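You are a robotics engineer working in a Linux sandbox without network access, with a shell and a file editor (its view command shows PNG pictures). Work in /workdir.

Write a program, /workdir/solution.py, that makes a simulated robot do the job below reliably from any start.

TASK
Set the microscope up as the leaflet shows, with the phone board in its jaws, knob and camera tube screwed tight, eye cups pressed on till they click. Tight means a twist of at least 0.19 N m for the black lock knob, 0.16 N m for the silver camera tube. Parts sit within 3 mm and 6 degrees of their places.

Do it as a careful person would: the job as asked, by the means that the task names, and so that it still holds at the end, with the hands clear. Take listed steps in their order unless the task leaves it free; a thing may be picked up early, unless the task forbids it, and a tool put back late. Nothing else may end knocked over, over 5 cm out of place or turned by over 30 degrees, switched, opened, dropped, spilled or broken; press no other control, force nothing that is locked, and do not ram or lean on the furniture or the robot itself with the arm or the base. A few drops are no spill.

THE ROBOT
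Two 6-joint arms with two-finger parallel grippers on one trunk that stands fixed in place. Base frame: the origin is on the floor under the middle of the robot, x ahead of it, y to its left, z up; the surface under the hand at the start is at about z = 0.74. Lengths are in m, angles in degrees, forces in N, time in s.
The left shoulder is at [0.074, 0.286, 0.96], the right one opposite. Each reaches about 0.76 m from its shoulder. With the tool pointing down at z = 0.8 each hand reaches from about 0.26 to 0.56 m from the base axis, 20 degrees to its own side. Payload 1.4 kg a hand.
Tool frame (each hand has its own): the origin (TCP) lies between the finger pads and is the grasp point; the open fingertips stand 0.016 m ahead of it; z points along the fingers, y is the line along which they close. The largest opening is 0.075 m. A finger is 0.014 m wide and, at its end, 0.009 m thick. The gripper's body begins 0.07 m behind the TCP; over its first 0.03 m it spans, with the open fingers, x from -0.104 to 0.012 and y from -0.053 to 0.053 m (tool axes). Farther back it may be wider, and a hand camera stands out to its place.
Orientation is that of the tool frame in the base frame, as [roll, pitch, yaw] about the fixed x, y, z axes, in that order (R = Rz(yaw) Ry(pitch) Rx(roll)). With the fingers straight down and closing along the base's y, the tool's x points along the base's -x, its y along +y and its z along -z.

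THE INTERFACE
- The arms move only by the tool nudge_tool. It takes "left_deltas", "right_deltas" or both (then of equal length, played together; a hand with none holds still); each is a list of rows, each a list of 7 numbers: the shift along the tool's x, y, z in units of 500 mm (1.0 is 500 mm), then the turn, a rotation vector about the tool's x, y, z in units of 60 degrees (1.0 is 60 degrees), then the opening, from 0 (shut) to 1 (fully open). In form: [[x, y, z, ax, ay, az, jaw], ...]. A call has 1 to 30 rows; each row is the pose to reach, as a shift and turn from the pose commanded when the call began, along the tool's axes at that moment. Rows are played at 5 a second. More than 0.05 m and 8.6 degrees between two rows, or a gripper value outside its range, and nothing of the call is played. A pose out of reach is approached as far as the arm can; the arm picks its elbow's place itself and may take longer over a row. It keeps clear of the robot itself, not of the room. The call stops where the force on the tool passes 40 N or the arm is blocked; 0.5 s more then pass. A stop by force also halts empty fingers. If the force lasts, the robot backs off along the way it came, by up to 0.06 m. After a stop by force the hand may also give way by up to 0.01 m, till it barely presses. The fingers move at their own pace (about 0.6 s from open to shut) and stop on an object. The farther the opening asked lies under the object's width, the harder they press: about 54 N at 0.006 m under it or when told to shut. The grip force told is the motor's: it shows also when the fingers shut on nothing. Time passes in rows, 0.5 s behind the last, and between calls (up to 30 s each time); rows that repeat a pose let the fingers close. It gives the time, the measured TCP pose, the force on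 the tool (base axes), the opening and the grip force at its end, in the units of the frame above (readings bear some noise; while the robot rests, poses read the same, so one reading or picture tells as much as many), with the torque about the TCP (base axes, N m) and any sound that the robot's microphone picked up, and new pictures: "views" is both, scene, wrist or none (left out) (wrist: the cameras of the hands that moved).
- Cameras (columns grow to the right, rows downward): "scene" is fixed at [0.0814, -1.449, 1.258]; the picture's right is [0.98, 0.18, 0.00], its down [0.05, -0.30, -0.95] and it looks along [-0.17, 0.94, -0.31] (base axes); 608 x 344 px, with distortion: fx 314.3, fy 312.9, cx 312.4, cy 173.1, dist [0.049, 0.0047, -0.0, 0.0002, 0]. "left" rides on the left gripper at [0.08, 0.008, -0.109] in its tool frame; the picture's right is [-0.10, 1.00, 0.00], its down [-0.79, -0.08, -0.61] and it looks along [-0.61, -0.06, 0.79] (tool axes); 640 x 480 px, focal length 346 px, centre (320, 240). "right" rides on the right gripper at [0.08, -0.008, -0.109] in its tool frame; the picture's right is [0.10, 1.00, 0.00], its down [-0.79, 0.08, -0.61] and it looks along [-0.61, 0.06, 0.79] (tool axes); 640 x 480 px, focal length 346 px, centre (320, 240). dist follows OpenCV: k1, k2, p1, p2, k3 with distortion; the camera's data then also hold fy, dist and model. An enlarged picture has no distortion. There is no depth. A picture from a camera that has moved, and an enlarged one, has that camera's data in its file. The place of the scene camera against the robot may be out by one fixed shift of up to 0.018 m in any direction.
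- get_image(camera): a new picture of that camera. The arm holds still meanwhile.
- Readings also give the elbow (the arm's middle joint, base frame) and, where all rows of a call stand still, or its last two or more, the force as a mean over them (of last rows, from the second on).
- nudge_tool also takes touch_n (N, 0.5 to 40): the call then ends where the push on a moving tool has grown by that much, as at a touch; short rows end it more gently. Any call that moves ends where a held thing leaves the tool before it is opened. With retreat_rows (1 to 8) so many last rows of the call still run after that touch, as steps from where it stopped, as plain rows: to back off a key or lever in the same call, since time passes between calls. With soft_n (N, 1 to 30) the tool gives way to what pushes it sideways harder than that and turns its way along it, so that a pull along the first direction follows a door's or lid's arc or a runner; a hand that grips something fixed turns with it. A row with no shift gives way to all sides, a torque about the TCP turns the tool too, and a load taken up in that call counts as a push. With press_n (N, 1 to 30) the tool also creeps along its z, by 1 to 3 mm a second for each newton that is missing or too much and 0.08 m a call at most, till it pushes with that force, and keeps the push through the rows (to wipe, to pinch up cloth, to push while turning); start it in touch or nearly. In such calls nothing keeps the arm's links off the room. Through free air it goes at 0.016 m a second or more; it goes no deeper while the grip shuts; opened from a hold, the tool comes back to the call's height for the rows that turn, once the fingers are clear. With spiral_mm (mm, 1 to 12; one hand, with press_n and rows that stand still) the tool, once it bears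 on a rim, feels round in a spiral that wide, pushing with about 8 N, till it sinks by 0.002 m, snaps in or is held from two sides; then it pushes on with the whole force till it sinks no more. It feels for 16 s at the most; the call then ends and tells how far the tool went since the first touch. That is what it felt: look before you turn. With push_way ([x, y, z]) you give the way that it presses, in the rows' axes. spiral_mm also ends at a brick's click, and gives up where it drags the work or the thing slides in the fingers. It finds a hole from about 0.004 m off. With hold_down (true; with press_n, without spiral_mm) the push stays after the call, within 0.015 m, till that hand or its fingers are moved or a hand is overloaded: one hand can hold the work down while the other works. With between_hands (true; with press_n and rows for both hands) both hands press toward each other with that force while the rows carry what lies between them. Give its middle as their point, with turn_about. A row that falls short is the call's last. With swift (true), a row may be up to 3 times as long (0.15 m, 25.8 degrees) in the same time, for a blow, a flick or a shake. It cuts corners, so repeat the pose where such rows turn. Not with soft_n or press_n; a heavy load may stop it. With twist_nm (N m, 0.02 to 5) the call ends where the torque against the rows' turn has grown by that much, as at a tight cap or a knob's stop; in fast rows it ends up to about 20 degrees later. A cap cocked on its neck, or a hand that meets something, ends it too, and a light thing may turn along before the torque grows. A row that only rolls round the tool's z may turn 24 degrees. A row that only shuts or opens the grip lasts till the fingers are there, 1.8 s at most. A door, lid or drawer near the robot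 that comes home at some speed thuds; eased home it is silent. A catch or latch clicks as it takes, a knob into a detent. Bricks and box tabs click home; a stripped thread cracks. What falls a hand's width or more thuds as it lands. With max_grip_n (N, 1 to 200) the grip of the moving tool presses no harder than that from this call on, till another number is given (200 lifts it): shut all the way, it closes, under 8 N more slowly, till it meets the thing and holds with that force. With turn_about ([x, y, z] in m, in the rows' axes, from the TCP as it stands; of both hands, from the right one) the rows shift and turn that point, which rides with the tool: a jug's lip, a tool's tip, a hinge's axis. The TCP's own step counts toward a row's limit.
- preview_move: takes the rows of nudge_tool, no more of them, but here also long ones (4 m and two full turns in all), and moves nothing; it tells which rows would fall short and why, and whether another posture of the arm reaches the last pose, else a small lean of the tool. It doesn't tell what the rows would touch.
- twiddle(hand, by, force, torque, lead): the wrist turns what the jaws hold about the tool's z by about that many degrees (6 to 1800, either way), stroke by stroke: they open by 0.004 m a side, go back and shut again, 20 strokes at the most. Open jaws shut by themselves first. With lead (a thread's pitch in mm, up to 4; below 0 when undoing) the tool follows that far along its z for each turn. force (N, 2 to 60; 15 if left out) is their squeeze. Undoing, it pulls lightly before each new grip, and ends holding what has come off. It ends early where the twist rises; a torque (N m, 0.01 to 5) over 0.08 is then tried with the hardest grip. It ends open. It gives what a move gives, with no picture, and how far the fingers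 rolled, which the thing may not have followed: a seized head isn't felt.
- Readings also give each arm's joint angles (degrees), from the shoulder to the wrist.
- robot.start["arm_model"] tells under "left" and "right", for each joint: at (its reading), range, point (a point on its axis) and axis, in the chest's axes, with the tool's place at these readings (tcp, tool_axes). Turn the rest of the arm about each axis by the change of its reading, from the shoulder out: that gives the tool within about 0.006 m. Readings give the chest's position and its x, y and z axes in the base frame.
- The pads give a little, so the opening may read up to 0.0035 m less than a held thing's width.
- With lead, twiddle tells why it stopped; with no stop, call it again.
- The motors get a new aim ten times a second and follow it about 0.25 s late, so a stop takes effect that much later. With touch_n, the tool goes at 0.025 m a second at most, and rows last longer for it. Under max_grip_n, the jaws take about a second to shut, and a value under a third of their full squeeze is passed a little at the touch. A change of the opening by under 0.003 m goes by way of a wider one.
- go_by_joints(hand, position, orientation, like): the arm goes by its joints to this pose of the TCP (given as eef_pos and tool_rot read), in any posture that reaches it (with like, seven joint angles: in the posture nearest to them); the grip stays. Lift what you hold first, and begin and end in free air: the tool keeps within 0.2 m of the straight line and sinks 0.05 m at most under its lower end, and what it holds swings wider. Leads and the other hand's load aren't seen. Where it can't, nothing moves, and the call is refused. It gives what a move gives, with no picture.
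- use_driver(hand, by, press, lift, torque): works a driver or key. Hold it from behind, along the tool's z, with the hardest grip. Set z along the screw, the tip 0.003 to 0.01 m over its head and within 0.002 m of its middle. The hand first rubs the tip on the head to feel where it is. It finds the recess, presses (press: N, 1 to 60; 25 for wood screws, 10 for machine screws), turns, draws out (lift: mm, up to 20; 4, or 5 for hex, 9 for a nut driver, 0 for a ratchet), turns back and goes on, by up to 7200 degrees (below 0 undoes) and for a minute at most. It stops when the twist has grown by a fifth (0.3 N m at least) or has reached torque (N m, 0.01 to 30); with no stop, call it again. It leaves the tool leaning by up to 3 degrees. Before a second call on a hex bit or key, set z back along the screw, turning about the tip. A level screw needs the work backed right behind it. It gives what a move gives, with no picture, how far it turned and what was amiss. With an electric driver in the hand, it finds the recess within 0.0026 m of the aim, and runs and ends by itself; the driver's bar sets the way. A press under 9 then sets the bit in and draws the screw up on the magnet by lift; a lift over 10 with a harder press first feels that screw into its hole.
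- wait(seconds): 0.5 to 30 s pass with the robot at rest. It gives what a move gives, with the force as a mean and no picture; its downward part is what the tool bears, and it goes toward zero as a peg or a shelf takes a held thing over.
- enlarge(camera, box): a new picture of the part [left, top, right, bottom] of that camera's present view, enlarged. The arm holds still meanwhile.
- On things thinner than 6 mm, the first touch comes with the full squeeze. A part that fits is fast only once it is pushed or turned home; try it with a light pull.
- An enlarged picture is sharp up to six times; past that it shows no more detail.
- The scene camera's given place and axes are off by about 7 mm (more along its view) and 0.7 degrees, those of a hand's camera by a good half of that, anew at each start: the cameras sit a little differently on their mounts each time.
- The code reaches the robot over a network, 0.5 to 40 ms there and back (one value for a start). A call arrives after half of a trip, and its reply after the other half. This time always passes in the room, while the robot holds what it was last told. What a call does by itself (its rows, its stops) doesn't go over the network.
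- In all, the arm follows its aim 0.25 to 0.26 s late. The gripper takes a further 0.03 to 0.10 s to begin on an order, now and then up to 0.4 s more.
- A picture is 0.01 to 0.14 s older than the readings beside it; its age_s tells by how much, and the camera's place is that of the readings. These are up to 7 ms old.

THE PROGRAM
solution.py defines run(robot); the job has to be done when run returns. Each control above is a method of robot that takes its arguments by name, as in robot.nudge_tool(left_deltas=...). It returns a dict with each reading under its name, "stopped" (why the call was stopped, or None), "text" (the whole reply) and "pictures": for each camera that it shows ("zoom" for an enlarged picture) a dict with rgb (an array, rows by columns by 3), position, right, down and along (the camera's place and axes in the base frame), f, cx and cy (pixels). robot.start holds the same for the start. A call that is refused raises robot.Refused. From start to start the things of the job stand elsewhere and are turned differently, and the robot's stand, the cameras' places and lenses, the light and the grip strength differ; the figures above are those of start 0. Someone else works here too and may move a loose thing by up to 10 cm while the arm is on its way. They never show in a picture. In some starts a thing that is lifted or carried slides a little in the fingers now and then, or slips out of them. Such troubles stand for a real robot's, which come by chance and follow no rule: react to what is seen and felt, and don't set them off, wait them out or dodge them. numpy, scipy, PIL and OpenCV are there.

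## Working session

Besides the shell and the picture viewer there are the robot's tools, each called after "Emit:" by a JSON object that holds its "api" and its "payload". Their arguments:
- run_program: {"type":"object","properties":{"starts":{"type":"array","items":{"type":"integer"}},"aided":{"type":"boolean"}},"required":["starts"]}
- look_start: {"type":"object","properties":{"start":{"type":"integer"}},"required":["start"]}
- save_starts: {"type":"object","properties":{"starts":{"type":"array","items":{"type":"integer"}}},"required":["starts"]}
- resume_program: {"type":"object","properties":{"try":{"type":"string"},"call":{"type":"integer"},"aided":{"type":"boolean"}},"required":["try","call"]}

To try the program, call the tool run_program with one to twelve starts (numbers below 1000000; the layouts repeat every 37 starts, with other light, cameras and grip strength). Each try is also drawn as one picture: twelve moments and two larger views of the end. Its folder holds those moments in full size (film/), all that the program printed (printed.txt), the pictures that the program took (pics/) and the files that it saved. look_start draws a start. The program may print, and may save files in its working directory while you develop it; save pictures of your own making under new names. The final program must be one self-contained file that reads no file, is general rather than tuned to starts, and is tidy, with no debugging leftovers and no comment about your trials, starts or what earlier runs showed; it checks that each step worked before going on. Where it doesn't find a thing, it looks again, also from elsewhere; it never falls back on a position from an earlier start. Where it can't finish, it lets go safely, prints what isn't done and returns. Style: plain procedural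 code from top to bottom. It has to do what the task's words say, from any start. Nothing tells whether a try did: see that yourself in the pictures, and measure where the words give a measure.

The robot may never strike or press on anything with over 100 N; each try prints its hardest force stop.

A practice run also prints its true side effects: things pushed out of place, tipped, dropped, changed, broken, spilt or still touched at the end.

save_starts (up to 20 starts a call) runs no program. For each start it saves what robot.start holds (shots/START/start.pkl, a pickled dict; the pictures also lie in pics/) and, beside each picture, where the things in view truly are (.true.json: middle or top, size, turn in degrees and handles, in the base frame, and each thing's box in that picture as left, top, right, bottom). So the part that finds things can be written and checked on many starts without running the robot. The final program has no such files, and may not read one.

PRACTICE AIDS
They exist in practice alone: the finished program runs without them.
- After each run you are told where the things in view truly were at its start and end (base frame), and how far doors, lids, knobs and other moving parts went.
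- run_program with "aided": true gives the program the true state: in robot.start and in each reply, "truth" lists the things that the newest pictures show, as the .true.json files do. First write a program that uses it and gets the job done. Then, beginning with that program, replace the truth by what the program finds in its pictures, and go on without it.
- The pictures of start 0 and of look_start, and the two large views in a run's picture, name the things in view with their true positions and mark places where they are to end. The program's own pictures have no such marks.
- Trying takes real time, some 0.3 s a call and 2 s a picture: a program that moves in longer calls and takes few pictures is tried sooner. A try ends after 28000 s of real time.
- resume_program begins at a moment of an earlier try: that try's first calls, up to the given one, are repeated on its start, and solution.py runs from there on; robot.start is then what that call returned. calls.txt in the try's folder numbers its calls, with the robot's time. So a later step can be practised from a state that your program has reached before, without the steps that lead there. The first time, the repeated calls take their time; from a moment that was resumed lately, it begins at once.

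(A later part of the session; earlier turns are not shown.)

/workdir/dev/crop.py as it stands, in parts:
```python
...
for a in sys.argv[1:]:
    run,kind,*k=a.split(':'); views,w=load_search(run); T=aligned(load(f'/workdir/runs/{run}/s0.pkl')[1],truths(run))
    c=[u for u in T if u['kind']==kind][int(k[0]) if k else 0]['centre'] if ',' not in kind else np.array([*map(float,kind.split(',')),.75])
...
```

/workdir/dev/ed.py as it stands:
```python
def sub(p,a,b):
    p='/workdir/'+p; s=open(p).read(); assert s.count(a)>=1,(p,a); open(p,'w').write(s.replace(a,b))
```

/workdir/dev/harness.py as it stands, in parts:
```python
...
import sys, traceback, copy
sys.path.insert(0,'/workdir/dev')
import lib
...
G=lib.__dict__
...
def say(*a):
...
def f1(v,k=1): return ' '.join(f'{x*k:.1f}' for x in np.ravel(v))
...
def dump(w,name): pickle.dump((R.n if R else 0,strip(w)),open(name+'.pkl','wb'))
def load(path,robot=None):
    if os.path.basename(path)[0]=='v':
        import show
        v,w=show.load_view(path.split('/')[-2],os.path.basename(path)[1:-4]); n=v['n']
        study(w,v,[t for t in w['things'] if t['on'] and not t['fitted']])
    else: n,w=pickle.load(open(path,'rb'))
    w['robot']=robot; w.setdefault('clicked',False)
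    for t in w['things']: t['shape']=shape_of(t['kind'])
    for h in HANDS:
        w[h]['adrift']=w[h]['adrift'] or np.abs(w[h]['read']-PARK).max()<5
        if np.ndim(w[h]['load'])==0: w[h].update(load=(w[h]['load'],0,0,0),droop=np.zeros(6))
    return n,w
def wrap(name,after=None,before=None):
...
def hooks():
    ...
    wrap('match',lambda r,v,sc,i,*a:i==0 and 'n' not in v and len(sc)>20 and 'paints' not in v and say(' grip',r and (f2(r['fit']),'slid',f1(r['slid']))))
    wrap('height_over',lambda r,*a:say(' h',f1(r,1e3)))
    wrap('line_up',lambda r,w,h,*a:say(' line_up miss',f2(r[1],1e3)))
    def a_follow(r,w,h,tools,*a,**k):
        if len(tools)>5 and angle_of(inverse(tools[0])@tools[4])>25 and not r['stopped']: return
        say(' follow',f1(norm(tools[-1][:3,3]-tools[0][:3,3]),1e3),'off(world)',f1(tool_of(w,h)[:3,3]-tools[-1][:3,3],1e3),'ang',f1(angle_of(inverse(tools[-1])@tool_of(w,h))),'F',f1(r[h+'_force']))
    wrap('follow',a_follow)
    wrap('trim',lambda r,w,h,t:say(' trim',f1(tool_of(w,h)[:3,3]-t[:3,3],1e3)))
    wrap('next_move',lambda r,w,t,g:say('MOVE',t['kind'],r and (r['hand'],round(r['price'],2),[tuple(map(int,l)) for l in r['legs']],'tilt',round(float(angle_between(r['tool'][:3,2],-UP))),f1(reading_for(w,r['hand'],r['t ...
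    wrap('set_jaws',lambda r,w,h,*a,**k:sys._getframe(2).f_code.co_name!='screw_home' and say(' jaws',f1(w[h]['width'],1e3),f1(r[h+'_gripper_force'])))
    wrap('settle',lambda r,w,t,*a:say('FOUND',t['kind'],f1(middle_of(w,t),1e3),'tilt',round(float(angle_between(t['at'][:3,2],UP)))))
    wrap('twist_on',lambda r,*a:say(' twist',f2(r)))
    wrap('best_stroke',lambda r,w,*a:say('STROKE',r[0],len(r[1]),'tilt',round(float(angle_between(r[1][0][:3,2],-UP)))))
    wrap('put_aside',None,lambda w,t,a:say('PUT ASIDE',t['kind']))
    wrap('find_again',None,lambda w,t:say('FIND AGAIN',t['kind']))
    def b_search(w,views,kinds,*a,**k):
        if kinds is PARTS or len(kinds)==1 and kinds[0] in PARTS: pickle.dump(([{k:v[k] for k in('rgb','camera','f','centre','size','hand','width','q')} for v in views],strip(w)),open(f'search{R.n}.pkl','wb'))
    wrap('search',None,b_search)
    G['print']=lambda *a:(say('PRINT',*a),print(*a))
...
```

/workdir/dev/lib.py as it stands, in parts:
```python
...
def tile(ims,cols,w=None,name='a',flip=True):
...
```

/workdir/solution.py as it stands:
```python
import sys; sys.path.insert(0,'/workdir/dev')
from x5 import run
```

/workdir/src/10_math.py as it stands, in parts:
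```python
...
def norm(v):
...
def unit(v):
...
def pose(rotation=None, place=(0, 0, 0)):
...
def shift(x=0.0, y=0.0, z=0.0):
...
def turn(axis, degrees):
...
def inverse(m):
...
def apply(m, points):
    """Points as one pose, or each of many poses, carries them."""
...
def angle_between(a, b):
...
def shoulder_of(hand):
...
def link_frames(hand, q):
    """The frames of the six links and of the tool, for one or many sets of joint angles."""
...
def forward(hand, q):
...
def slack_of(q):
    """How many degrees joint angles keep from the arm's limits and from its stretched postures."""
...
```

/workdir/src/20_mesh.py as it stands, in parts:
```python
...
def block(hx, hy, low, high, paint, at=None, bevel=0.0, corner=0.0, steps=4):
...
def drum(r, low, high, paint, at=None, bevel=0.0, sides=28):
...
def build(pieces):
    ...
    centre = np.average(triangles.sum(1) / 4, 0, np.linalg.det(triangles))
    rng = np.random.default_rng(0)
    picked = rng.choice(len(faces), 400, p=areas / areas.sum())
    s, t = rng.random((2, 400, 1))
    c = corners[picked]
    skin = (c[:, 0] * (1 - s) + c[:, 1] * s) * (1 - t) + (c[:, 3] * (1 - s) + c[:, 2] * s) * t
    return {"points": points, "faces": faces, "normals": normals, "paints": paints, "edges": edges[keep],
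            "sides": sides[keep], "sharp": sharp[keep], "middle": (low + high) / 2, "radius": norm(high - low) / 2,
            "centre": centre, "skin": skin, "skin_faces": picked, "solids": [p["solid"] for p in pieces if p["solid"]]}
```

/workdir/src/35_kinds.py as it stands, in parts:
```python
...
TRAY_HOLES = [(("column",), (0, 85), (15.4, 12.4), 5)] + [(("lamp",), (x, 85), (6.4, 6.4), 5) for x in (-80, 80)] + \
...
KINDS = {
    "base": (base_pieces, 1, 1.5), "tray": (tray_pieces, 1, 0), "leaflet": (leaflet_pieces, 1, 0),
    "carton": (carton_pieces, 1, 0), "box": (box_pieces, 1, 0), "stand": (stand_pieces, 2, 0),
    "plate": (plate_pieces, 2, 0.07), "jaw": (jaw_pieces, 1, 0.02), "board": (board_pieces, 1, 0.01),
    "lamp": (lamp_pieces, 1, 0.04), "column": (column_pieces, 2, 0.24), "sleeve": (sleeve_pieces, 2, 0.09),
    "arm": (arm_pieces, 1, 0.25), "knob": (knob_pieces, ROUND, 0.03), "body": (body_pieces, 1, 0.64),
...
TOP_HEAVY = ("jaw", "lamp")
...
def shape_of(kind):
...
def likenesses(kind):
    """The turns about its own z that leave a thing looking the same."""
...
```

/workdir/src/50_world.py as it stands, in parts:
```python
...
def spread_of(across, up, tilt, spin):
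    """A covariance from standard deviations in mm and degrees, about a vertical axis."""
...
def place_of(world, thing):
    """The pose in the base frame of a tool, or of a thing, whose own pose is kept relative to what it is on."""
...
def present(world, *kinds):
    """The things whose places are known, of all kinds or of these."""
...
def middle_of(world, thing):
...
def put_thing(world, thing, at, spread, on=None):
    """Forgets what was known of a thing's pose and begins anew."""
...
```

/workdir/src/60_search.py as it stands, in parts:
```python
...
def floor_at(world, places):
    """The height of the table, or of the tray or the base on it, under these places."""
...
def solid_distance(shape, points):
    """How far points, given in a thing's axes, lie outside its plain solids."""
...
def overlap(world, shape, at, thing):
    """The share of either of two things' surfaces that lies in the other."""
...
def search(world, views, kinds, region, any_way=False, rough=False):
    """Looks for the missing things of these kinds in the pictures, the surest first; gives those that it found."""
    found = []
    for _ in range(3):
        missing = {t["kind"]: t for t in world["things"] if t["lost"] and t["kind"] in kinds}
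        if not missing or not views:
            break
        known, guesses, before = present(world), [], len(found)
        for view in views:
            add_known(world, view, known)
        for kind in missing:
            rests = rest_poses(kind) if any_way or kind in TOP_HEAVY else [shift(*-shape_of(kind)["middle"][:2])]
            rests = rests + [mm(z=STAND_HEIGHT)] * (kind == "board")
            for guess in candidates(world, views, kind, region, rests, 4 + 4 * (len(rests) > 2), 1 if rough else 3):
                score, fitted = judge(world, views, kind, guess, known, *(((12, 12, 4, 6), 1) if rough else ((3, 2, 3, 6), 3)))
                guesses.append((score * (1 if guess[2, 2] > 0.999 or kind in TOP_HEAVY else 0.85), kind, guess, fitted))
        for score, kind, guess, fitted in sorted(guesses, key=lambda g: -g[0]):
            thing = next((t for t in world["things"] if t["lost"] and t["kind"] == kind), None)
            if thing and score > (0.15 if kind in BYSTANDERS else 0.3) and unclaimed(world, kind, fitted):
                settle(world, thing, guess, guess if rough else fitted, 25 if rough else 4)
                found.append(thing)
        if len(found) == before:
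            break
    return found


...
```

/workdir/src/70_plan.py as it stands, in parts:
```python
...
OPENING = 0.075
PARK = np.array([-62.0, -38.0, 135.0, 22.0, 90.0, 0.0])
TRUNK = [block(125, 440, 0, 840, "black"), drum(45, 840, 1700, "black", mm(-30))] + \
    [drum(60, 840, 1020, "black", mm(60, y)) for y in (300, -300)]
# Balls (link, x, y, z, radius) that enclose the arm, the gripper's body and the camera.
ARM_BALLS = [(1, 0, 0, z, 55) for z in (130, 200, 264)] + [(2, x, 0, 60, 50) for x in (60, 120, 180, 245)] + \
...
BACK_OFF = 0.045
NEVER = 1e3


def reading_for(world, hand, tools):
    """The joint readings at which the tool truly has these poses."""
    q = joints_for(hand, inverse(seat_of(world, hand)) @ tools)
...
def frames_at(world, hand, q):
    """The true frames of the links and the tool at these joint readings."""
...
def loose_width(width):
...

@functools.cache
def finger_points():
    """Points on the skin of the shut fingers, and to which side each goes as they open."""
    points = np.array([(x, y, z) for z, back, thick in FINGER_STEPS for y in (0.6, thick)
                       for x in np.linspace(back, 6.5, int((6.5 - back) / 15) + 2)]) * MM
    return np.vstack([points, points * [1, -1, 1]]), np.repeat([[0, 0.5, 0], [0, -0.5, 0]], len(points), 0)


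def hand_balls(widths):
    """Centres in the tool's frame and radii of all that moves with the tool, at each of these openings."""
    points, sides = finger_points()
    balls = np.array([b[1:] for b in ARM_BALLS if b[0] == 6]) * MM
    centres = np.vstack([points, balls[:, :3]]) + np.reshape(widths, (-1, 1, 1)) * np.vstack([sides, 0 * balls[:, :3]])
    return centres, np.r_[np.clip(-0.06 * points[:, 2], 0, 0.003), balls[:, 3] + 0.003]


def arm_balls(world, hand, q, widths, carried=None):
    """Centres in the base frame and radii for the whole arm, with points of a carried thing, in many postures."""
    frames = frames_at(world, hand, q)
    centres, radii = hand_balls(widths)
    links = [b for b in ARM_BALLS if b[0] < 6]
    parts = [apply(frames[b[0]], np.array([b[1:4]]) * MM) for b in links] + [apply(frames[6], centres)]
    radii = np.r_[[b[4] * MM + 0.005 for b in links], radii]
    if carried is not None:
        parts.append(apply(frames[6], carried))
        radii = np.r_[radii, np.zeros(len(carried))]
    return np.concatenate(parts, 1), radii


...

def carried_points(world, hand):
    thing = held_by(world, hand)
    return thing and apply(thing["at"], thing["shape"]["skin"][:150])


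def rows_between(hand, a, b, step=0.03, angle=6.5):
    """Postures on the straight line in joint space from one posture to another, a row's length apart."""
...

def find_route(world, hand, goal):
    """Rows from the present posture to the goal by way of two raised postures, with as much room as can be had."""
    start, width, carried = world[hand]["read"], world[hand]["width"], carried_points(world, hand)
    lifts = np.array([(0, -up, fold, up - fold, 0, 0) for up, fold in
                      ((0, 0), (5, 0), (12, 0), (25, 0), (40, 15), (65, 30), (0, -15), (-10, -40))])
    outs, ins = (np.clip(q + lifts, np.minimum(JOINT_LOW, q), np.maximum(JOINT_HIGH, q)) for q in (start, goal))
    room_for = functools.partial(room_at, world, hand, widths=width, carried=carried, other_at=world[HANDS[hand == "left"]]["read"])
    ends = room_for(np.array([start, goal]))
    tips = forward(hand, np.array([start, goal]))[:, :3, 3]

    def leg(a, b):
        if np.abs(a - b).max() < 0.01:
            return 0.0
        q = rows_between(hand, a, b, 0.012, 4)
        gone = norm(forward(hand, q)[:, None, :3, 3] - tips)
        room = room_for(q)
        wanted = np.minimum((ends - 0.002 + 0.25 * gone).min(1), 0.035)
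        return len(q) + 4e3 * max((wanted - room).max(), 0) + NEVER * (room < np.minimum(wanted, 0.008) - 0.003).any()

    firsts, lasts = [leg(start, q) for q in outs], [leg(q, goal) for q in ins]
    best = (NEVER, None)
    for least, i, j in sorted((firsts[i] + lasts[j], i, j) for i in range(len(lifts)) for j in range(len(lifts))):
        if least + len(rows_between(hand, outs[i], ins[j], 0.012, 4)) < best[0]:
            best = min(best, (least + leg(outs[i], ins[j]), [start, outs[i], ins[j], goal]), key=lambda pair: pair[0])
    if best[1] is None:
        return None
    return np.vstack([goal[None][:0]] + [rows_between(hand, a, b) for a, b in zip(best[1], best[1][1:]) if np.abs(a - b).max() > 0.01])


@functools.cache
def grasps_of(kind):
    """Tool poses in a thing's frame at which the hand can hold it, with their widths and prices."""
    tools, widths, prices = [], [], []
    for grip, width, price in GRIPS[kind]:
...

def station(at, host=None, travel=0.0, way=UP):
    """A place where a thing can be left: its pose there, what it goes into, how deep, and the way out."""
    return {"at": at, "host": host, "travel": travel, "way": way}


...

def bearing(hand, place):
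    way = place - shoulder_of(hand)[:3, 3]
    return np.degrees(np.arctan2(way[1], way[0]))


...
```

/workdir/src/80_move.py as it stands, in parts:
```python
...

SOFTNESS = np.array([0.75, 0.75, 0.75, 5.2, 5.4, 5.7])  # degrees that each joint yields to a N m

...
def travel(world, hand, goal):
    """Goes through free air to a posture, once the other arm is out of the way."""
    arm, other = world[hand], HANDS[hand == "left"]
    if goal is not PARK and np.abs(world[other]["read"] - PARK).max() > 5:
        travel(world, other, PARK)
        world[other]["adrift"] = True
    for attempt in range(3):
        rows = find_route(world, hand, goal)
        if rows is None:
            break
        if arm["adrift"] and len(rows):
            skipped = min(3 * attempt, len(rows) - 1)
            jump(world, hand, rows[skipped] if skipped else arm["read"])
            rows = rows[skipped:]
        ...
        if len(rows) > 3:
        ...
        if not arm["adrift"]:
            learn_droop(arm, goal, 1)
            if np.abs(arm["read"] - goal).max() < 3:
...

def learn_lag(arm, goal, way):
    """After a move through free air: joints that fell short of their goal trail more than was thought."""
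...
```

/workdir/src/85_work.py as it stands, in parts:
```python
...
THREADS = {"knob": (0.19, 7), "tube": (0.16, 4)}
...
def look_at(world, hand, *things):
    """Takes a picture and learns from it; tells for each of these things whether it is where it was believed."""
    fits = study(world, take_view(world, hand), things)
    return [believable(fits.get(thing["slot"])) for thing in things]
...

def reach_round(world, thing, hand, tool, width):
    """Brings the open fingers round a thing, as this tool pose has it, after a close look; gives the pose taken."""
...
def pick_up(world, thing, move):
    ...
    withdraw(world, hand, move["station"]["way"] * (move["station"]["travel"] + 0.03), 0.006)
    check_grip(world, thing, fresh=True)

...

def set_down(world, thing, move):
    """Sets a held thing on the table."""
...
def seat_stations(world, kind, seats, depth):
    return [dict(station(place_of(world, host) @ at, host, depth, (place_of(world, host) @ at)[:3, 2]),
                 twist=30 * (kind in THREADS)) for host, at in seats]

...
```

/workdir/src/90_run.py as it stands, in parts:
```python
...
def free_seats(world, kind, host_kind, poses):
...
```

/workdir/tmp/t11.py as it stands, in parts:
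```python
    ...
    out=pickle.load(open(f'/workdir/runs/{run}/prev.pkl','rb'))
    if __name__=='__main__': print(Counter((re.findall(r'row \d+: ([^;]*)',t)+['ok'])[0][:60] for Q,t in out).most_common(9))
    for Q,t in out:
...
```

```bash
cd /workdir
cat > dev/sim.py <<'EOF'
"""sim.py STATE.. : kinematic dry run of all steps (no pictures, no physics)"""
import sys; sys.path.insert(0,'/workdir/dev')
from harness import *
import harness
def install(seed=0,verbose=False):
    rng=np.random.default_rng(seed); S={'rows':0,'calls':0,'log':[],'want':None,'strokes':0,'picks':0}
    G['SOFTNESS']=np.zeros(6); G['lag_of']=lambda w,h,q:np.zeros(6); G['learn_lag']=lambda *a:None; G['learn_droop']=lambda *a:None
    def note(*a):
        S['log'].append(' '.join(map(str,a)))
        if verbose: print(*a,flush=True)
    def play(w,h,aims,**o):
        aims=np.vstack([*aims]); S['rows']+=len(aims); S['calls']+=1
        if (aims<JOINT_LOW-[50,0,20,0,15,0]).any() or (aims>JOINT_HIGH+[50,0,0,0,15,0]).any(): note('LIMIT',sys._getframe(2).f_code.co_name,f1(aims[slack_of(aims).argmin()]))
        w[h]['aim']=w[h]['read']=aims[-1]
        w[h]['width']=max(w[h]['jaw']*OPENING,S['want'] if w[h]['jaw']==0 else 0)
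        return {'stopped':None}
    def jump(w,h,q): w[h].update(aim=q,read=q,adrift=False)
    G['play']=play; G['jump']=jump; G['press']=lambda w,*a:w.update(clicked=True)
    G['take_view']=lambda w,h:None
    def jiggle(w,t,a,b): 
        m=pose(None,middle_of(w,t)); t['at']=m@shift(*rng.normal(0,a*MM,2))@turn('z',rng.normal(0,b))@inverse(m)@t['at']
    def look_at(w,h,*things):
        for t in things:
            if not t['on']: jiggle(w,t,.7,1)
        return [True]*len(things)
    G['look_at']=look_at
    def check_grip(w,t,*o,fresh=False):
        if fresh: t['at']=mm(rng.normal(0,.8),0,rng.normal(0,.8))@turn('y',rng.normal(0,1))@t['at']
        return True
    G['check_grip']=check_grip
    def rr(w,t,h,tool,width): S['want']=width
    wrap('reach_round',None,rr)
    def a_set(r,w,t,*a):
        t['at']=shift(z=floor_at(w,t['at'][None,:3,3])[0]-apply(t['at'],t['shape']['points'])[:,2].min())@t['at']
    wrap('set_down',a_set)
    def twist_on(w,h,r,seat): S['strokes']+=1; return float(S['strokes']%3==0 or sys._getframe(1).f_code.co_name=='tighten')
    G['twist_on']=twist_on
    def fa(w,t): note('FIND',t['kind']); t['lost']=False
    G['find_again']=fa
    def a_move(r,w,t,g):
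        if verbose: note(' MOVE',t['kind'],r and (r['hand'],round(float(r['price']),1),[tuple(map(int,l)) for l in r['legs']],'tilt',round(float(angle_between(r['tool'][:3,2],-UP))),'rest',round(float(angle_between(r['station']['at'][:3,2],UP)))),f'{time.time()-S["t"]:.1f}s')
    wrap('next_move',a_move,lambda *a:S.update(t=time.time()))
    wrap('pick_up',lambda *a:S.update(picks=S['picks']+1))
    wrap('put_aside',None,lambda w,t,*a:note('ASIDE',t['kind']))
    wrap('best_stroke',lambda r,w,t,*a:note('stroke',len(r[1]),'t%d'%angle_between(r[1][0][:3,2],-UP)))
    G['print']=lambda *a:note(str(a[0])[14:60])
    return S
def dry(w,S,steps=range(99),keep=None):
    out=[]
    for i,step in enumerate(STEPS):
        n=S['picks']; S['log'].clear(); t0=time.time()
        if keep: dump(w,f'/workdir/tmp/{keep}_{i}')
        if i in steps:
            try: G['do_step'](w,*step)
            except Trouble as e: S['log'].append('FAILED')
        for t in [t for t in w['things'] if t['kind']==step[0] and not t['fitted']]:
            host,seat=free_seats(w,*step[:3])[0]
            if step[0] in THREADS: seat=seat@mm(z=-THREADS[step[0]][1])
            put_thing(w,t,seat,spread_of(.1,.1,.1,.1),host); t['fitted']=True
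            for h in HANDS: w[h].update(read=PARK,aim=PARK,load=NO_LOAD,jaw=1.,width=OPENING)
        extra=S['picks']-n-1-(step[0] in PAIRS); dt=time.time()-t0
        if i in steps and (extra or S['log'] or dt>8): out.append(f"{step[0]}{'+%d'%extra if extra>0 else ''}{' %.0fs'%dt if dt>8 else ''}{' '+str(list(dict.fromkeys(S['log']))) if S['log'] else ''}".replace("'",''))
    return out
if __name__=='__main__':
    a=sys.argv[1:]; v=a[0]=='-v'; a=a[v:]; steps=range(99)
    if a[0].startswith('-s'): steps=eval('['+a[0][2:]+']'); a=a[1:]
    S=install(int(os.environ.get('SEED',0)),v)
    for run in a:
        w=load(f'/workdir/runs/{run}/s0.pkl' if '.' not in run else run)[1]; t0=time.time(); S['rows']=S['calls']=0
        for h in HANDS: w[h]['aim']=w[h]['read']
        out=dry(w,S,steps,keep='dry'+run.split('start')[-1] if '.' not in run else None)
        print(run[-8:],f"{time.time()-t0:.0f}s rows {S['rows']} calls {S['calls']}:",'; '.join(out),flush=True)
EOF
python - <<'EOF'
import sys; sys.path.insert(0,'dev')
from ed import sub
sub('dev/harness.py',"""            snd=[l""","""            far=[l for l in r['text'].split('\\n') if 'out of reach' in l]
            if far: say('SHORT',far[0][40:200])
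            snd=[l""")
sub('dev/harness.py',"""    n,w=pickle.load(open(path,'rb'))""","""    n,w=pickle.load(open(path,'rb'))""") if False else None
EOF
sed -i 's/^\(    G\[.print.\]\)=lambda \*a:note/    import builtins\n\1=lambda *a:note/' dev/sim.py; ls runs/01[67]_start2/s0.pkl; (timeout 550 python dev/sim.py 035_start0 035_start3 > tmp/o1.txt 2>&1 & timeout 550 python dev/sim.py -v 035_start7 > tmp/o2.txt 2>&1; wait); cat tmp/o1.txt tmp/o2.txt | cut -c1-400
```

```text
runs/016_start2/s0.pkl
runs/017_start2/s0.pkl
5_start0 307s rows 2466 calls 206: plate 11s [the arm found no free way., FAILED]; jaw+2 85s [ASIDE body]; lamp+1 84s [no way was found to bring the lamp to its plac, FAILED]; column 13s [no way was found to bring the column to its pl, FAILED]; knob 15s [LIMIT glide 23.8 52.2 30.5 95.2 105.0 79.3, stroke 20 t14, LIMIT reach_round 23.7 51.9 31.1 94.6 104.6 77.1]; body [no way was found to bring the
 MOVE plate ('right', 3.6, [(0, 1, 206), (1, 1, 206)], 'tilt', 0, 'rest', 0) 0.8s
 MOVE plate ('right', 1.2, [(1, 1, 230)], 'tilt', 1, 'rest', 1) 0.4s
 MOVE jaw ('left', 3.3, [(0, 0, 166), (1, 0, 166)], 'tilt', 15, 'rest', 0) 1.5s
 MOVE jaw ('left', 2.1, [(1, 0, 960)], 'tilt', 15, 'rest', 1) 0.3s
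 MOVE jaw None 28.6s
 MOVE jaw None 28.4s
 MOVE jaw None 30.4s
 MOVE jaw None 26.6s
 MOVE jaw None 37.3s
 MOVE jaw None 28.2s
 MOVE jaw None 27.9s
no way was found to bring the jaw to its place
 MOVE board ('right', 3.6, [(0, 1, 215), (1, 1, 215)], 'tilt', 8, 'rest', 0) 0.8s
 MOVE board ('right', 1.3, [(1, 1, 480)], 'tilt', 7, 'rest', 1) 0.4s
 MOVE lamp None 27.5s
 MOVE lamp None 40.0s
 MOVE lamp None 39.6s
 MOVE lamp None 39.4s
 MOVE lamp None 41.3s
 MOVE lamp None 40.4s
no way was found to bring the lamp to its plac
 MOVE column ('right', 3.0, [(0, 1, 170), (1, 1, 170)], 'tilt', 60, 'rest', 0) 2.0s
 MOVE column ('right', 1.5, [(1, 1, 640)], 'tilt', 61, 'rest', 1) 0.7s
 MOVE sleeve None 1.1s
 MOVE sleeve None 1.1s
 MOVE sleeve ('right', 2.6, [(0, 1, 257), (1, 1, 257)], 'tilt', 52, 'rest', 0) 0.9s
ASIDE body
 MOVE body ('right', 2.0, [(0, 1, 143), (10, 1, 143)], 'tilt', 7, 'rest', 0) 7.3s
 MOVE body ('right', 0.8, [(10, 1, 762)], 'tilt', 8, 'rest', 0) 4.0s
 MOVE sleeve ('right', 2.6, [(0, 1, 257), (1, 1, 257)], 'tilt', 52, 'rest', 0) 0.8s
 MOVE sleeve ('right', 1.3, [(1, 1, 480)], 'tilt', 54, 'rest', 1) 0.4s
 MOVE arm ('right', 6.5, [(0, 1, 23), (10, 1, 23), (10, 1, 27), (1, 1, 27)], 'tilt', 7, 'rest', 0) 4.1s
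 MOVE arm ('right', 5.5, [(10, 1, 251), (10, 1, 27), (1, 1, 27)], 'tilt', 8, 'rest', 0) 2.4s
 MOVE arm ('right', 2.3, [(0, 1, 27), (1, 1, 27)], 'tilt', 22, 'rest', 0) 0.6s
 MOVE arm ('right', 5.7, [(10, 1, 251), (10, 1, 27), (1, 1, 27)], 'tilt', 22, 'rest', 0) 2.1s
 MOVE arm ('right', 2.3, [(0, 1, 27), (1, 1, 27)], 'tilt', 22, 'rest', 0) 0.5s
 MOVE arm ('right', 5.6, [(10, 1, 251), (10, 1, 27), (1, 1, 27)], 'tilt', 21, 'rest', 0) 2.1s
 MOVE arm ('right', 2.3, [(0, 1, 27), (1, 1, 27)], 'tilt', 22, 'rest', 0) 0.5s
 MOVE arm ('right', 5.7, [(10, 1, 251), (10, 1, 27), (1, 1, 27)], 'tilt', 22, 'rest', 0) 2.3s
 MOVE arm ('right', 2.3, [(0, 1, 27), (1, 1, 27)], 'tilt', 22, 'rest', 0) 0.6s
 MOVE arm ('right', 5.7, [(10, 1, 251), (10, 1, 27), (1, 1, 27)], 'tilt', 22, 'rest', 0) 2.5s
the arm did not get to its place.
 MOVE arm ('right', 2.3, [(0, 1, 27), (1, 1, 27)], 'tilt', 22, 'rest', 0) 0.5s
 MOVE arm ('right', 5.6, [(10, 1, 251), (10, 1, 27), (1, 1, 27)], 'tilt', 21, 'rest', 0) 2.3s
 MOVE arm ('right', 2.3, [(0, 1, 27), (1, 1, 27)], 'tilt', 22, 'rest', 0) 0.6s
 MOVE arm ('right', 1.1, [(1, 1, 251)], 'tilt', 24, 'rest', 1) 0.3s
 MOVE knob ('right', 2.7, [(0, 1, 165), (1, 1, 165)], 'tilt', 23, 'rest', 0) 3.7s
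 MOVE knob ('right', 1.0, [(1, 1, 240)], 'tilt', 24, 'rest', 1) 2.2s
LIMIT glide 23.0 55.9 24.7 95.5 113.0 73.3
stroke 17 t22
LIMIT reach_round 22.8 55.2 25.8 94.5 112.3 71.1
 MOVE body ('right', 2.0, [(0, 1, 143), (1, 1, 143)], 'tilt', 8, 'rest', 0) 0.8s
 MOVE body ('right', 0.9, [(1, 1, 762)], 'tilt', 8, 'rest', 1) 0.3s
 MOVE tube ('left', 2.6, [(0, 0, 115), (1, 0, 115)], 'tilt', 37, 'rest', 0) 4.2s
 MOVE tube ('left', 1.2, [(1, 0, 240)], 'tilt', 39, 'rest', 1) 1.0s
stroke 24 t6
 MOVE camera ('left', 2.0, [(0, 0, 18), (1, 0, 18)], 'tilt', 45, 'rest', 0) 1.8s
 MOVE camera ('left', 1.1, [(1, 0, 240)], 'tilt', 45, 'rest', 1) 0.8s
 MOVE eyepiece ('left', 2.1, [(0, 0, 120), (2, 0, 120)], 'tilt', 0, 'rest', 0) 5.5s
 MOVE eyepiece ('left', 1.0, [(2, 0, 240)], 'tilt', 26, 'rest', 26) 1.9s
```

```bash
cd /workdir && cp -r src tmp/src_035 && python - <<'EOF'
import sys,re; sys.path.insert(0,'dev')
from ed import sub
s=open('src/70_plan.py').read()
def cut(a,b,new):
    global s
    i,j=s.index(a),s.index(b); s=s[:i]+new+s[j:]
cut('TRUNK = ','# Balls (link','''TRUNK = [block(125, 430, 0, 835, "black"), drum(35, 835, 1700, "black", mm(-30))] + \\
    [drum(42, 835, 990, "black", mm(48, y)) for y in (300, -300)]
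''')
cut('def arm_balls','def carried_points','''def arm_balls(frames, widths, carried=None):
    """Centres in the base frame and radii for the whole arm, with points of a carried thing, in many postures."""
    centres, radii = hand_balls(widths)
    links = [b for b in ARM_BALLS if b[0] < 6]
    parts = [apply(frames[b[0]], np.array([b[1:4]]) * MM) for b in links] + [apply(frames[6], centres)]
    radii = np.r_[[b[4] * MM + 0.005 for b in links], radii]
    if carried is not None:
        parts.append(apply(frames[6], carried))
        radii = np.r_[radii, np.zeros(len(carried))]
    return np.concatenate(parts, 1), radii


def trunk_room(hand, q, widths):
    """How far the hand keeps out of the zone round the trunk that the robot does not let it enter."""
    frames = np.array(link_frames(hand, q))
    room, some = np.full(len(q), 0.1), np.flatnonzero(frames[6, :, 0, 3] < 0.4)
    centres, radii = hand_balls(np.broadcast_to(widths, len(q))[some])
    distances = solid_distance({"solids": [piece["solid"] for piece in TRUNK]}, apply(frames[6, some], centres))
    room[some] = (distances - np.maximum(radii + 0.032, 0.042)).min(1, initial=0.1)
    return room


def room_at(world, hand, q, widths, without=None, carried=None, far=0.04, other_at=PARK):
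    """How far the arm keeps from everything in each of many postures, up to far."""
    centres, radii = arm_balls(frames_at(world, hand, q), widths, carried)
    spots, sizes = centres.reshape(-1, 3), np.tile(radii, len(q))
    room = np.minimum(spots[:, 2] - world["floor"] - sizes, far)
    low, high = np.float32(spots.T - sizes - far), np.float32(spots.T + sizes + far)

    def within(points, margin=0.0):
        (x0, y0, _), (x1, y1, z1) = np.float32(points.min(0) - margin), np.float32(points.max(0) + margin)
        return np.flatnonzero((low[2] < z1) & (high[0] > x0) & (low[0] < x1) & (high[1] > y0) & (low[1] < y1))

    others, other_radii = arm_balls(frames_at(world, HANDS[hand == "left"], other_at[None]), OPENING)
    near = within(others[0], 0.11)
    for centre, size in zip(others[0, other_radii > 0.03], other_radii[other_radii > 0.03]) if len(near) else ():
        room[near] = np.minimum(room[near], norm(spots[near] - centre) - sizes[near] - size - 0.05)
    for thing in present(world):
        if thing is not without and thing["on"] not in HANDS:
            at, shape = place_of(world, thing), thing["shape"]
            near = within(apply(at, shape["corners"]))
            if len(near):
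                room[near] = np.minimum(room[near], solid_distance(shape, apply(inverse(at), spots[near])) - sizes[near])
    trunk = trunk_room(hand, q, widths)
    return np.minimum(room.reshape(len(q), -1).min(1), np.where(trunk > 0, 3 * trunk, trunk))


''')
cut('def find_route','@functools.cache\ndef grasps_of','''def find_route(world, hand, goal):
    """Rows from the present posture to the goal by way of two raised postures, with as much room as can be had."""
    start, width, carried = world[hand]["read"], world[hand]["width"], carried_points(world, hand)
    width = max(width, world[hand]["jaw"] * OPENING)
    room_for = functools.partial(room_at, world, hand, widths=width, carried=carried, other_at=world[HANDS[hand == "left"]]["read"])
    ends = room_for(np.array([start, goal]))
    tips = forward(hand, np.array([start, goal]))[:, :3, 3]

    def leg(a, b):
        if np.abs(a - b).max() < 0.01:
            return 0.0
        q = rows_between(hand, a, b, 0.012, 4)
        gone = norm(forward(hand, q)[:, None, :3, 3] - tips)
        room = room_for(q)
        wanted = np.minimum((ends - 0.002 + 0.25 * gone).min(1), 0.035)
        return len(q) + 4e3 * max((wanted - room).max(), 0) + NEVER * (room < np.minimum(wanted, 0.008) - 0.003).any()

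    usual = np.array([(0, -up, fold, up - fold, 0, 0) for up, fold in
                      ((0, 0), (5, 0), (12, 0), (25, 0), (40, 15), (65, 30), (0, -15), (-10, -40))])
    varied = np.random.default_rng(0).normal([0, -8, -18, 10, 0, 0], [12, 14, 18, 20, 15, 25], (32, 6))
    best = (NEVER, None)
    for lifts in (usual, np.vstack([usual, varied])):
        outs, ins = (np.clip(q + lifts, np.minimum(JOINT_LOW + 4, q), np.maximum(JOINT_HIGH - 4, q)) for q in (start, goal))
        firsts, lasts = [leg(start, q) for q in outs], [leg(q, goal) for q in ins]
        for least, i, j in sorted((firsts[i] + lasts[j], i, j) for i in range(len(lifts)) for j in range(len(lifts)))[:150]:
            if least + len(rows_between(hand, outs[i], ins[j], 0.012, 4)) < best[0]:
                best = min(best, (least + leg(outs[i], ins[j]), [start, outs[i], ins[j], goal]), key=lambda pair: pair[0])
        if best[1]:
            return np.vstack([goal[None][:0]] + [rows_between(hand, a, b) for a, b in zip(best[1], best[1][1:]) if np.abs(a - b).max() > 0.01])
    return None


''')
cut('def station(','def bearing','''def station(at, host=None, travel=0.0, way=UP, toll=0.0, twist=0):
    """A place to leave a thing: its pose, what it goes into, how deep, the way out, a price, and a turn due there."""
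    return {"at": at, "host": host, "travel": travel, "way": way, "toll": toll, "twist": twist}


def posture_price(world, hand, tools, mass, least_slack):
    """A price for tool poses by how near they bring the arm to its limits and how far they lean under this load."""
    q = reading_for(world, hand, tools)
    slack = slack_of(q)
    price = 3 / np.maximum(slack, 0.5) + 0.6 * (1 + tools[..., 2, 2]) + 0.012 * np.maximum(55 - q[..., 2], 0)
    strain = mass * norm(tools[..., :2, 2])
    price += 10 * strain ** 2 + NEVER * (strain > 0.46)
    for failed in world[hand]["failures"]:
        price += 5 * np.exp(-(norm(q - failed) / 12) ** 2) + np.exp(-(norm(q - failed) / 40) ** 2)
    return np.where(slack > least_slack, price, NEVER)


def links_at(world, thing, stops, first, grasps, widths):
    """All ways in which a hand can reach the thing at these stations, numbered from first, if only the table were there."""
    poses = np.array([stop["at"] for stop in stops])[:, None] @ likenesses(thing["kind"])
    levels, which = np.unique(poses[..., 2, :].reshape(-1, 4).round(4), axis=0, return_inverse=True)
    heights = np.einsum("li,gij->lgj", levels, grasps)
    centres, radii = hand_balls(widths + 0.008)
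    lowest = (np.einsum("lgi,gbi->lgb", heights[..., :3], centres) - radii).min(2) + heights[..., 3]
    spot, grasp = np.nonzero(((lowest > TABLE - 0.002) & (heights[..., 2] < 0.2))[which.ravel()])
    tools, links = poses.reshape(-1, 4, 4)[spot] @ grasps[grasp], []
    held = (thing["on"] in HANDS) & (grasp == len(grasps) - 1)
    for h, hand in enumerate(HANDS):
        some = np.flatnonzero(norm(tools[:, :3, 3] - shoulder_of(hand)[:3, 3]) < 0.8)
        if len(some):
            prices = posture_price(world, hand, tools[some], KINDS[thing["kind"]][2], np.where(held[some], 1.5, 3.5))
            some, prices = some[prices < NEVER], prices[prices < NEVER]
            link = np.zeros(len(some), LINK)
            link["stop"], link["hand"], link["grasp"] = first + spot[some] // poses.shape[1], h, grasp[some]
            link["tool"], link["width"], link["price"], link["held"] = tools[some], widths[grasp[some]], prices, held[some]
            links.append(link)
    return links


def room_prices(world, thing, hand, stops, links):
    """Prices for how tight it is for the hand to come to these links' poses, to grip or let go, and to leave."""
    outs, twists, hosted = (np.array(v) for v in zip(*(
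        (stop["way"] * (stop["travel"] + 0.02), stop["twist"], stop["host"] is not None) for stop in (stops[k] for k in links["stop"]))))
    tools, widths, lenience = links["tool"], links["width"], 0.002 * links["held"]
    wide = np.where(hosted, widths + 0.008, loose_width(widths))
    moves = [(tools, wide, 0.0015), (tools, widths - 0.0015, 0.0012), (pose(None, outs) @ tools, widths, 0.005),
             (tools @ shift(z=-BACK_OFF), wide, 0.005)]
    if twists.any():
        seats = np.array([stops[k]["at"] for k in links["stop"]])
        moves.append((seats @ turn("z", -twists) @ inverse(seats) @ tools, wide, 0.0015))
    prices = np.zeros(len(links))
    for poses, openings, least in moves:
        some = np.flatnonzero(prices < NEVER)
        if len(some):
            q = reading_for(world, hand, poses[some])
            room = room_at(world, hand, q, openings[some], thing, far=0.012) + lenience[some]
            prices[some] += np.where((room > least) & (slack_of(q) > 2 - 600 * lenience[some]), 0.002 / np.maximum(room, 0.001) - 1 / 6, NEVER)
    return np.maximum(prices, 0)


def free_spots(world, thing):
    """The roomiest places on the table in front of each shoulder and between them."""
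    spots = np.stack(np.meshgrid(np.arange(0.26, 0.62, 0.015), np.arange(-0.5, 0.46, 0.015), [TABLE + 0.003]), -1).reshape(-1, 3)
    room = np.full(len(spots), 0.08)
    for other in present(world):
        if other is not thing and other["on"] not in HANDS:
            room = np.minimum(room, solid_distance(other["shape"], apply(inverse(place_of(world, other)), spots)) - thing["shape"]["radius"])
    chosen = []
    for wish in ((0.36, -0.32), (0.5, -0.3), (0.34, -0.1), (0.34, 0.0), (0.5, 0.0), (0.34, 0.12), (0.36, 0.32), (0.5, 0.3)):
        best = (room - 0.2 * norm(spots[:, :2] - wish)).argmax()
        if room[best] > 0.006 and all(norm(spots[best] - spot) > 0.04 for spot in chosen):
            chosen.append(spots[best])
    return np.array(chosen).reshape(-1, 3) * [1, 1, 0] + [0, 0, TABLE]


def resting_stations(world, thing):
    """Where a thing can be set down to take it anew: on free table, or in a free hole of the tray."""
    kind, stops = thing["kind"], []
    spins = turn("z", np.arange(0, 360 / KINDS[kind][1], 30))
    spots = free_spots(world, thing)
    for rest, firmness in zip(*rest_poses(kind)):
        if kind in TOP_HEAVY or rest[2, 2] > 0.999:
            stops += [station(pose(None, spot) @ spin @ rest, toll=2 + 10 / (firmness + 2)) for spot in spots for spin in spins]
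    for tray in present(world, "tray"):
        for kinds, at, _, foot in TRAY_HOLES:
            seat = tray["at"] @ mm(*at, foot)
            if kind in kinds and kind in TOP_HEAVY and \\
                    all(t in (thing, tray) or overlap(world, thing["shape"], seat, t) == 0 for t in present(world)):
                stops += [station(seat @ turn("z", spin), tray, (21 - foot) * MM, toll=4.5) for spin in (0, 90, 180, 270)]
    return stops


def least_prices(links, holds, at_stops, at_holds, tolls, grip_prices):
    """Spreads prices from stations to holds and from holds to stations; tolls are due on the way through either."""
    for _ in range(5):
        np.minimum.at(at_holds, holds, (at_stops + tolls)[links["stop"]] + links["price"])
        np.minimum.at(at_stops, links["stop"], (at_holds + grip_prices)[holds] + links["price"])
    return at_stops, at_holds


def next_move(world, thing, goals, patience=5.0):
    """What to do next to bring a thing to one of the goals: hand, station, tool pose and width, or None.

    It is the first link of the cheapest chain of stations and holds. Only links that may matter are checked for room."""
    grasps, widths, grip_prices = grasps_of(thing["kind"])
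    held = thing["on"] in HANDS
    if held:
        grasps, widths, grip_prices = np.vstack([grasps, inverse(thing["at"])[None]]), np.r_[widths, thing["width"]], np.r_[grip_prices, 0]
    stops, links, best = [], np.zeros(0, LINK), None
    for more in (lambda: [station(place_of(world, thing), travel=thing["sunk"])] + goals, lambda: resting_stations(world, thing)):
        added = more()
        if added:
            links = np.concatenate([links, *links_at(world, thing, added, len(stops), grasps, widths)])
        stops += added
        links = links[~(held & (links["stop"] == 0)) & (~links["held"] | (links["hand"] == (thing["on"] == "right")))]
        tolls, batch = np.array([stop["toll"] for stop in stops]), 60
        tolls[:1 + len(goals)] = 0
        while len(links):
            holds, prices = links["hand"] * len(grasps) + links["grasp"], np.tile(grip_prices, 2)
            from_stops, from_holds, to_stops, to_holds = (np.full(n, NEVER) for n in (len(stops), len(prices)) * 2)
            from_stops[0], from_holds[holds[links["held"]]], to_stops[1:1 + len(goals)] = NEVER * held, 0, 0
            least_prices(links, holds, from_stops, from_holds, tolls, prices)
            least_prices(links, holds, to_stops, to_holds, tolls, prices)
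            k = links["stop"]
            taking, leaving = from_stops[k] + to_holds[holds], from_holds[holds] + to_stops[k]
            totals = links["price"] + tolls[k] + prices[holds] + np.minimum(taking, leaving)
            order = np.argsort(totals)[:(totals < NEVER).sum()]
            if not len(order):
                break
            if links["sure"][totals < totals.min() + 1e-6].all():
                link = links[next(n for n in order if (links["held"][n] if held else k[n] == 0))]
                best = {"hand": HANDS[link["hand"]], "station": stops[link["stop"]], "tool": link["tool"], "width": link["width"], "price": totals.min()}
                break
            unsure, batch = order[~links["sure"][order]], min(2 * batch, 1000)
            unsure = np.r_[unsure[k[unsure] <= len(goals)][:batch], unsure[k[unsure] > len(goals)][:batch // 2]]
            for h, hand in enumerate(HANDS):
                if len(some := unsure[links["hand"][unsure] == h]):
                    links["price"][some] += room_prices(world, thing, hand, stops, links[some])
            links["sure"][unsure] = True
            links = links[links["price"] < NEVER]
        if best and best["price"] < patience or not (links["stop"] > 0).any() or not (held or (links["stop"] == 0).any()):
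            break
    return best


''')
s=s.replace('''NEVER = 1e3
''','''NEVER = 1e3
# A way to have a thing at a station: with which hand and grasp, whether that is the present hold, and if its room is checked.
LINK = np.dtype([("stop", int), ("hand", int), ("grasp", int), ("tool", float, (4, 4)), ("width", float), ("price", float),
                 ("held", bool), ("sure", bool)])
''')
open('src/70_plan.py','w').write(s)
sub('src/20_mesh.py','''"centre": centre, "skin"''','''"corners": np.array(list(itertools.product(*zip(low, high)))), "centre": centre, "skin"''')
s=open('src/35_kinds.py').read()
i=s.index('@functools.cache\ndef rest_poses')
s=s[:i]+'''@functools.cache
def rest_poses(kind):
    """The ways in which a thing can lie on a flat surface, upright first, and by how many degrees each stands a tip."""
    shape, centre = shape_of(kind), shape_of(kind)["centre"]
    planes = np.unique(ConvexHull(shape["points"]).equations.round(5), axis=0)
    heights = -planes[:, :3] @ centre - planes[:, 3]
    downs, rests, firmness = [], [], []
    for k in np.argsort(planes[:, 2] + heights * 1e-3):
        down = unit(planes[k, :3])
        others = planes[angle_between(planes[:, :3], down) > 0.5]
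        slants = np.sin(np.radians(angle_between(others[:, :3], down)))
        margin = (-(others[:, :3] @ (centre + down * heights[k]) + others[:, 3]) / np.maximum(slants, 1e-6)).min()
        if margin > -1e-5 and all(angle_between(likenesses(kind)[:, :3, :3] @ down, old).min() > 12 for old in downs):
            downs.append(down)
            axis = np.cross(down, -UP)
            lying = turn(axis if norm(axis) > 1e-4 else "x", angle_between(down, -UP))
            middle = apply(lying, shape["middle"])
            rests.append(shift(-middle[0], -middle[1], -apply(lying, shape["points"])[:, 2].min()) @ lying)
            firmness.append(np.degrees(np.arctan2(margin, heights[k])))
    return rests, firmness
'''
open('src/35_kinds.py','w').write(s)
sub('src/60_search.py','rests = rest_poses(kind) if','rests = rest_poses(kind)[0] if')
sub('src/85_work.py','''    return [dict(station(place_of(world, host) @ at, host, depth, (place_of(world, host) @ at)[:3, 2]),
                 twist=30 * (kind in THREADS)) for host, at in seats]''','''    return [station(place_of(world, host) @ at, host, depth, (place_of(world, host) @ at)[:3, 2], twist=30 * (kind in THREADS))
            for host, at in seats]''')
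sub('dev/sim.py',",[tuple(map(int,l)) for l in r['legs']]",",'goal' if any(r['station'] is x for x in g) else f1(r['station']['at'][:2,3],1e3)")
sub('dev/harness.py',",[tuple(map(int,l)) for l in r['legs']]",",'goal' if any(r['station'] is x for x in g) else f1(r['station']['at'][:2,3],1e3)+' rest %d'%angle_between(r['station']['at'][:3,2],UP)")
sub('dev/harness.py',"lambda r,w,t,g:say('MOVE'","lambda r,w,t,g,*a:say('MOVE'")
sub('dev/sim.py',"def a_move(r,w,t,g):","def a_move(r,w,t,g,*a):")
EOF
(timeout 550 python dev/sim.py 035_start0 035_start3 > tmp/o1.txt 2>&1 & timeout 550 python dev/sim.py -v 035_start7 > tmp/o2.txt 2>&1; wait); cat tmp/o1.txt tmp/o2.txt | cut -c1-700
```

```text
5_start0 137s rows 3621 calls 302: plate 12s; jaw+1 15s; board+2 14s [ASIDE body]; lamp+6 41s [ASIDE body]; column+1; knob [LIMIT glide 23.5 52.6 29.7 95.6 104.3 79.0, stroke 20 t14, LIMIT reach_round 23.4 52.3 30.3 95.0 103.9 76.8]; tube [stroke 24 t7]; eyepiece 11s; cup 13s
5_start3 83s rows 2175 calls 194: jaw+2 21s; lamp 15s [no way was found to bring the lamp to its plac, FAILED]; column+1; knob [LIMIT glide 34.7 55.8 23.7 95.6 109.8 72.9, stroke 18 t29, LIMIT reach_round 34.7 54.9 23.7 95.6 109.8 72.9]; body [no way was found to bring the body to its plac, FAILED]; tube [LIMIT glide 42.2 54.2 22.4 95.9 67.6 -76.8, stroke 24 t7, LIMIT travel 41.1 53.2 23.7 95.1 67.9 -76.0]; eyepiece 9s; cup 11s
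 MOVE plate ('right', 2.2, '409.1 -312.5', 'tilt', 0, 'rest', 0) 0.5s
 MOVE plate ('right', 0.3, 'goal', 'tilt', 1, 'rest', 1) 0.3s
 MOVE jaw ('left', 1.9, '524.9 362.4', 'tilt', 15, 'rest', 0) 1.6s
 MOVE jaw ('left', 0.8, 'goal', 'tilt', 15, 'rest', 1) 0.3s
 MOVE jaw ('left', 21.7, '352.9 276.1', 'tilt', 15, 'rest', 180) 15.1s
 MOVE jaw ('left', 19.7, '260.0 40.0', 'tilt', 15, 'rest', 180) 14.0s
 MOVE jaw ('left', 16.5, '260.2 41.0', 'tilt', 8, 'rest', 180) 10.3s
 MOVE jaw ('left', 14.3, '270.8 327.4', 'tilt', 13, 'rest', 159) 6.3s
 MOVE jaw ('left', 11.3, '269.9 327.2', 'tilt', 24, 'rest', 159) 3.6s
 MOVE jaw ('left', 8.4, '268.3 336.7', 'tilt', 45, 'rest', 90) 4.4s
 MOVE jaw ('left', 5.7, '267.5 336.5', 'tilt', 15, 'rest', 90) 2.1s
 MOVE jaw ('left', 4.5, '260.0 49.3', 'tilt', 31, 'rest', 44) 1.5s
 MOVE jaw ('right', 1.7, '259.3 50.6', 'tilt', 44, 'rest', 44) 0.8s
 MOVE jaw ('right', 0.3, 'goal', 'tilt', 1, 'rest', 1) 0.2s
the jaw did not get to its place.
 MOVE board ('right', 2.2, '430.1 -469.8', 'tilt', 8, 'rest', 0) 0.8s
 MOVE board ('right', 0.5, 'goal', 'tilt', 7, 'rest', 1) 0.3s
 MOVE lamp ('left', 11.4, '381.8 279.2', 'tilt', 13, 'rest', 70) 4.3s
 MOVE lamp ('left', 10.8, '260.0 83.3', 'tilt', 13, 'rest', 69) 2.0s
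 MOVE lamp ('left', 8.0, '260.5 84.5', 'tilt', 16, 'rest', 69) 1.2s
 MOVE lamp ('left', 7.5, '546.5 222.0', 'tilt', 54, 'rest', 0) 1.1s
 MOVE lamp ('left', 2.5, '546.5 222.0', 'tilt', 23, 'rest', 0) 0.6s
 MOVE lamp ('left', 0.6, 'goal', 'tilt', 24, 'rest', 1) 0.4s
 MOVE lamp ('left', 20.0, '406.4 14.6', 'tilt', 15, 'rest', 90) 1.9s
 MOVE lamp ('left', 17.7, '247.5 -46.6', 'tilt', 14, 'rest', 90) 1.2s
 MOVE lamp ('left', 14.8, '246.9 -45.9', 'tilt', 45, 'rest', 90) 1.3s
 MOVE lamp ('left', 11.2, '546.5 222.0', 'tilt', 45, 'rest', 0) 0.9s
 MOVE lamp ('left', 6.1, '546.5 222.0', 'tilt', 38, 'rest', 0) 0.6s
 MOVE lamp ('left', 5.6, '552.4 62.2', 'tilt', 39, 'rest', 0) 0.7s
 MOVE lamp ('right', 0.9, '552.4 62.2', 'tilt', 45, 'rest', 0) 0.2s
 MOVE lamp ('right', 0.2, 'goal', 'tilt', 45, 'rest', 1) 0.2s
 MOVE column ('right', 1.7, '620.9 80.5', 'tilt', 60, 'rest', 0) 0.6s
 MOVE column ('right', 0.8, 'goal', 'tilt', 62, 'rest', 1) 0.2s
 MOVE sleeve None 0.6s
 MOVE sleeve None 0.5s
 MOVE sleeve ('right', 1.2, '659.7 -147.8', 'tilt', 52, 'rest', 0) 0.3s
ASIDE body
 MOVE body ('right', 0.7, '543.0 -331.0', 'tilt', 7, 'rest', 0) 3.6s
 MOVE body ('right', 0.2, 'goal', 'tilt', 7, 'rest', 0) 0.3s
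 MOVE sleeve ('right', 1.2, '659.7 -147.8', 'tilt', 52, 'rest', 0) 0.2s
 MOVE sleeve ('right', 0.4, 'goal', 'tilt', 55, 'rest', 1) 0.2s
 MOVE arm ('right', 3.8, '527.0 -454.5', 'tilt', 7, 'rest', 0) 1.6s
 MOVE arm ('right', 3.5, '545.1 -395.0', 'tilt', 7, 'rest', 0) 0.3s
 MOVE arm ('right', 1.2, '544.4 -394.3', 'tilt', 30, 'rest', 0) 0.2s
 MOVE arm ('right', 0.4, 'goal', 'tilt', 30, 'rest', 1) 0.2s
 MOVE knob ('right', 1.4, '444.4 -566.8', 'tilt', 23, 'rest', 0) 1.0s
 MOVE knob ('right', 0.1, 'goal', 'tilt', 24, 'rest', 1) 0.3s
LIMIT glide 23.0 56.7 22.7 96.8 112.5 73.4
stroke 17 t22
LIMIT reach_round 22.9 56.0 23.9 95.8 111.8 71.2
 MOVE body ('right', 0.7, '262.3 -350.1', 'tilt', 8, 'rest', 0) 0.2s
 MOVE body ('right', 0.2, 'goal', 'tilt', 7, 'rest', 1) 0.2s
 MOVE tube ('left', 1.1, '650.0 150.7', 'tilt', 37, 'rest', 0) 0.8s
 MOVE tube ('left', 0.3, 'goal', 'tilt', 37, 'rest', 1) 0.5s
stroke 24 t6
 MOVE camera ('left', 0.7, '622.2 240.9', 'tilt', 45, 'rest', 0) 0.4s
 MOVE camera ('left', 0.3, 'goal', 'tilt', 44, 'rest', 1) 0.3s
 MOVE eyepiece ('left', 0.8, '457.9 359.0', 'tilt', 0, 'rest', 0) 1.5s
 MOVE eyepiece ('left', 0.2, 'goal', 'tilt', 24, 'rest', 26) 0.3s
 MOVE eyepiece ('right', 0.8, '330.5 113.6', 'tilt', 15, 'rest', 0) 2.8s
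 MOVE eyepiece ('right', 0.1, 'goal', 'tilt', 30, 'rest', 26) 0.2s
 MOVE cup ('left', 2.0, '372.7 412.0', 'tilt', 0, 'rest', 0) 3.1s
 MOVE cup ('left', 0.5, 'goal', 'tilt', 27, 'rest', 26) 0.4s
 MOVE cup None 1.5s
no way was found to bring the cup to its place
5_start7 156s rows 3330 calls 294: plate [" MOVE plate (right, 2.2, 409.1 -312.5, tilt, 0, rest, 0) 0.5s", " MOVE plate (right, 0.3, goal, tilt, 1, rest, 1) 0.3s"]; jaw+4 72s [" MOVE jaw (left, 1.9, 524.9 362.4, tilt, 15, rest, 0) 1.6s", " MOVE jaw (left, 0.8, goal, tilt, 15, rest, 1) 0.3s", " MOVE jaw (left, 21.7, 352.9 276.1, tilt, 15, rest, 180) 15.1s", " MOVE jaw (left, 19.7, 260.0 40.0, tilt, 15, rest, 180) 14.0s", " MOVE jaw (left, 16.5, 260.2 41.0, tilt, 8, rest, 180) 10.3s", " MOVE jaw (left, 14.3, 270.8 327.4, tilt, 13, rest, 159) 6.3s", " MOVE jaw (left, 11.3, 269.9 327.2, tilt, 24, rest, 159) 3.6s", " MOVE jaw (left, 8.4, 268.3 336.7, tilt, 45, rest, 90) 4.4s", " MOVE jaw (left, 5
```

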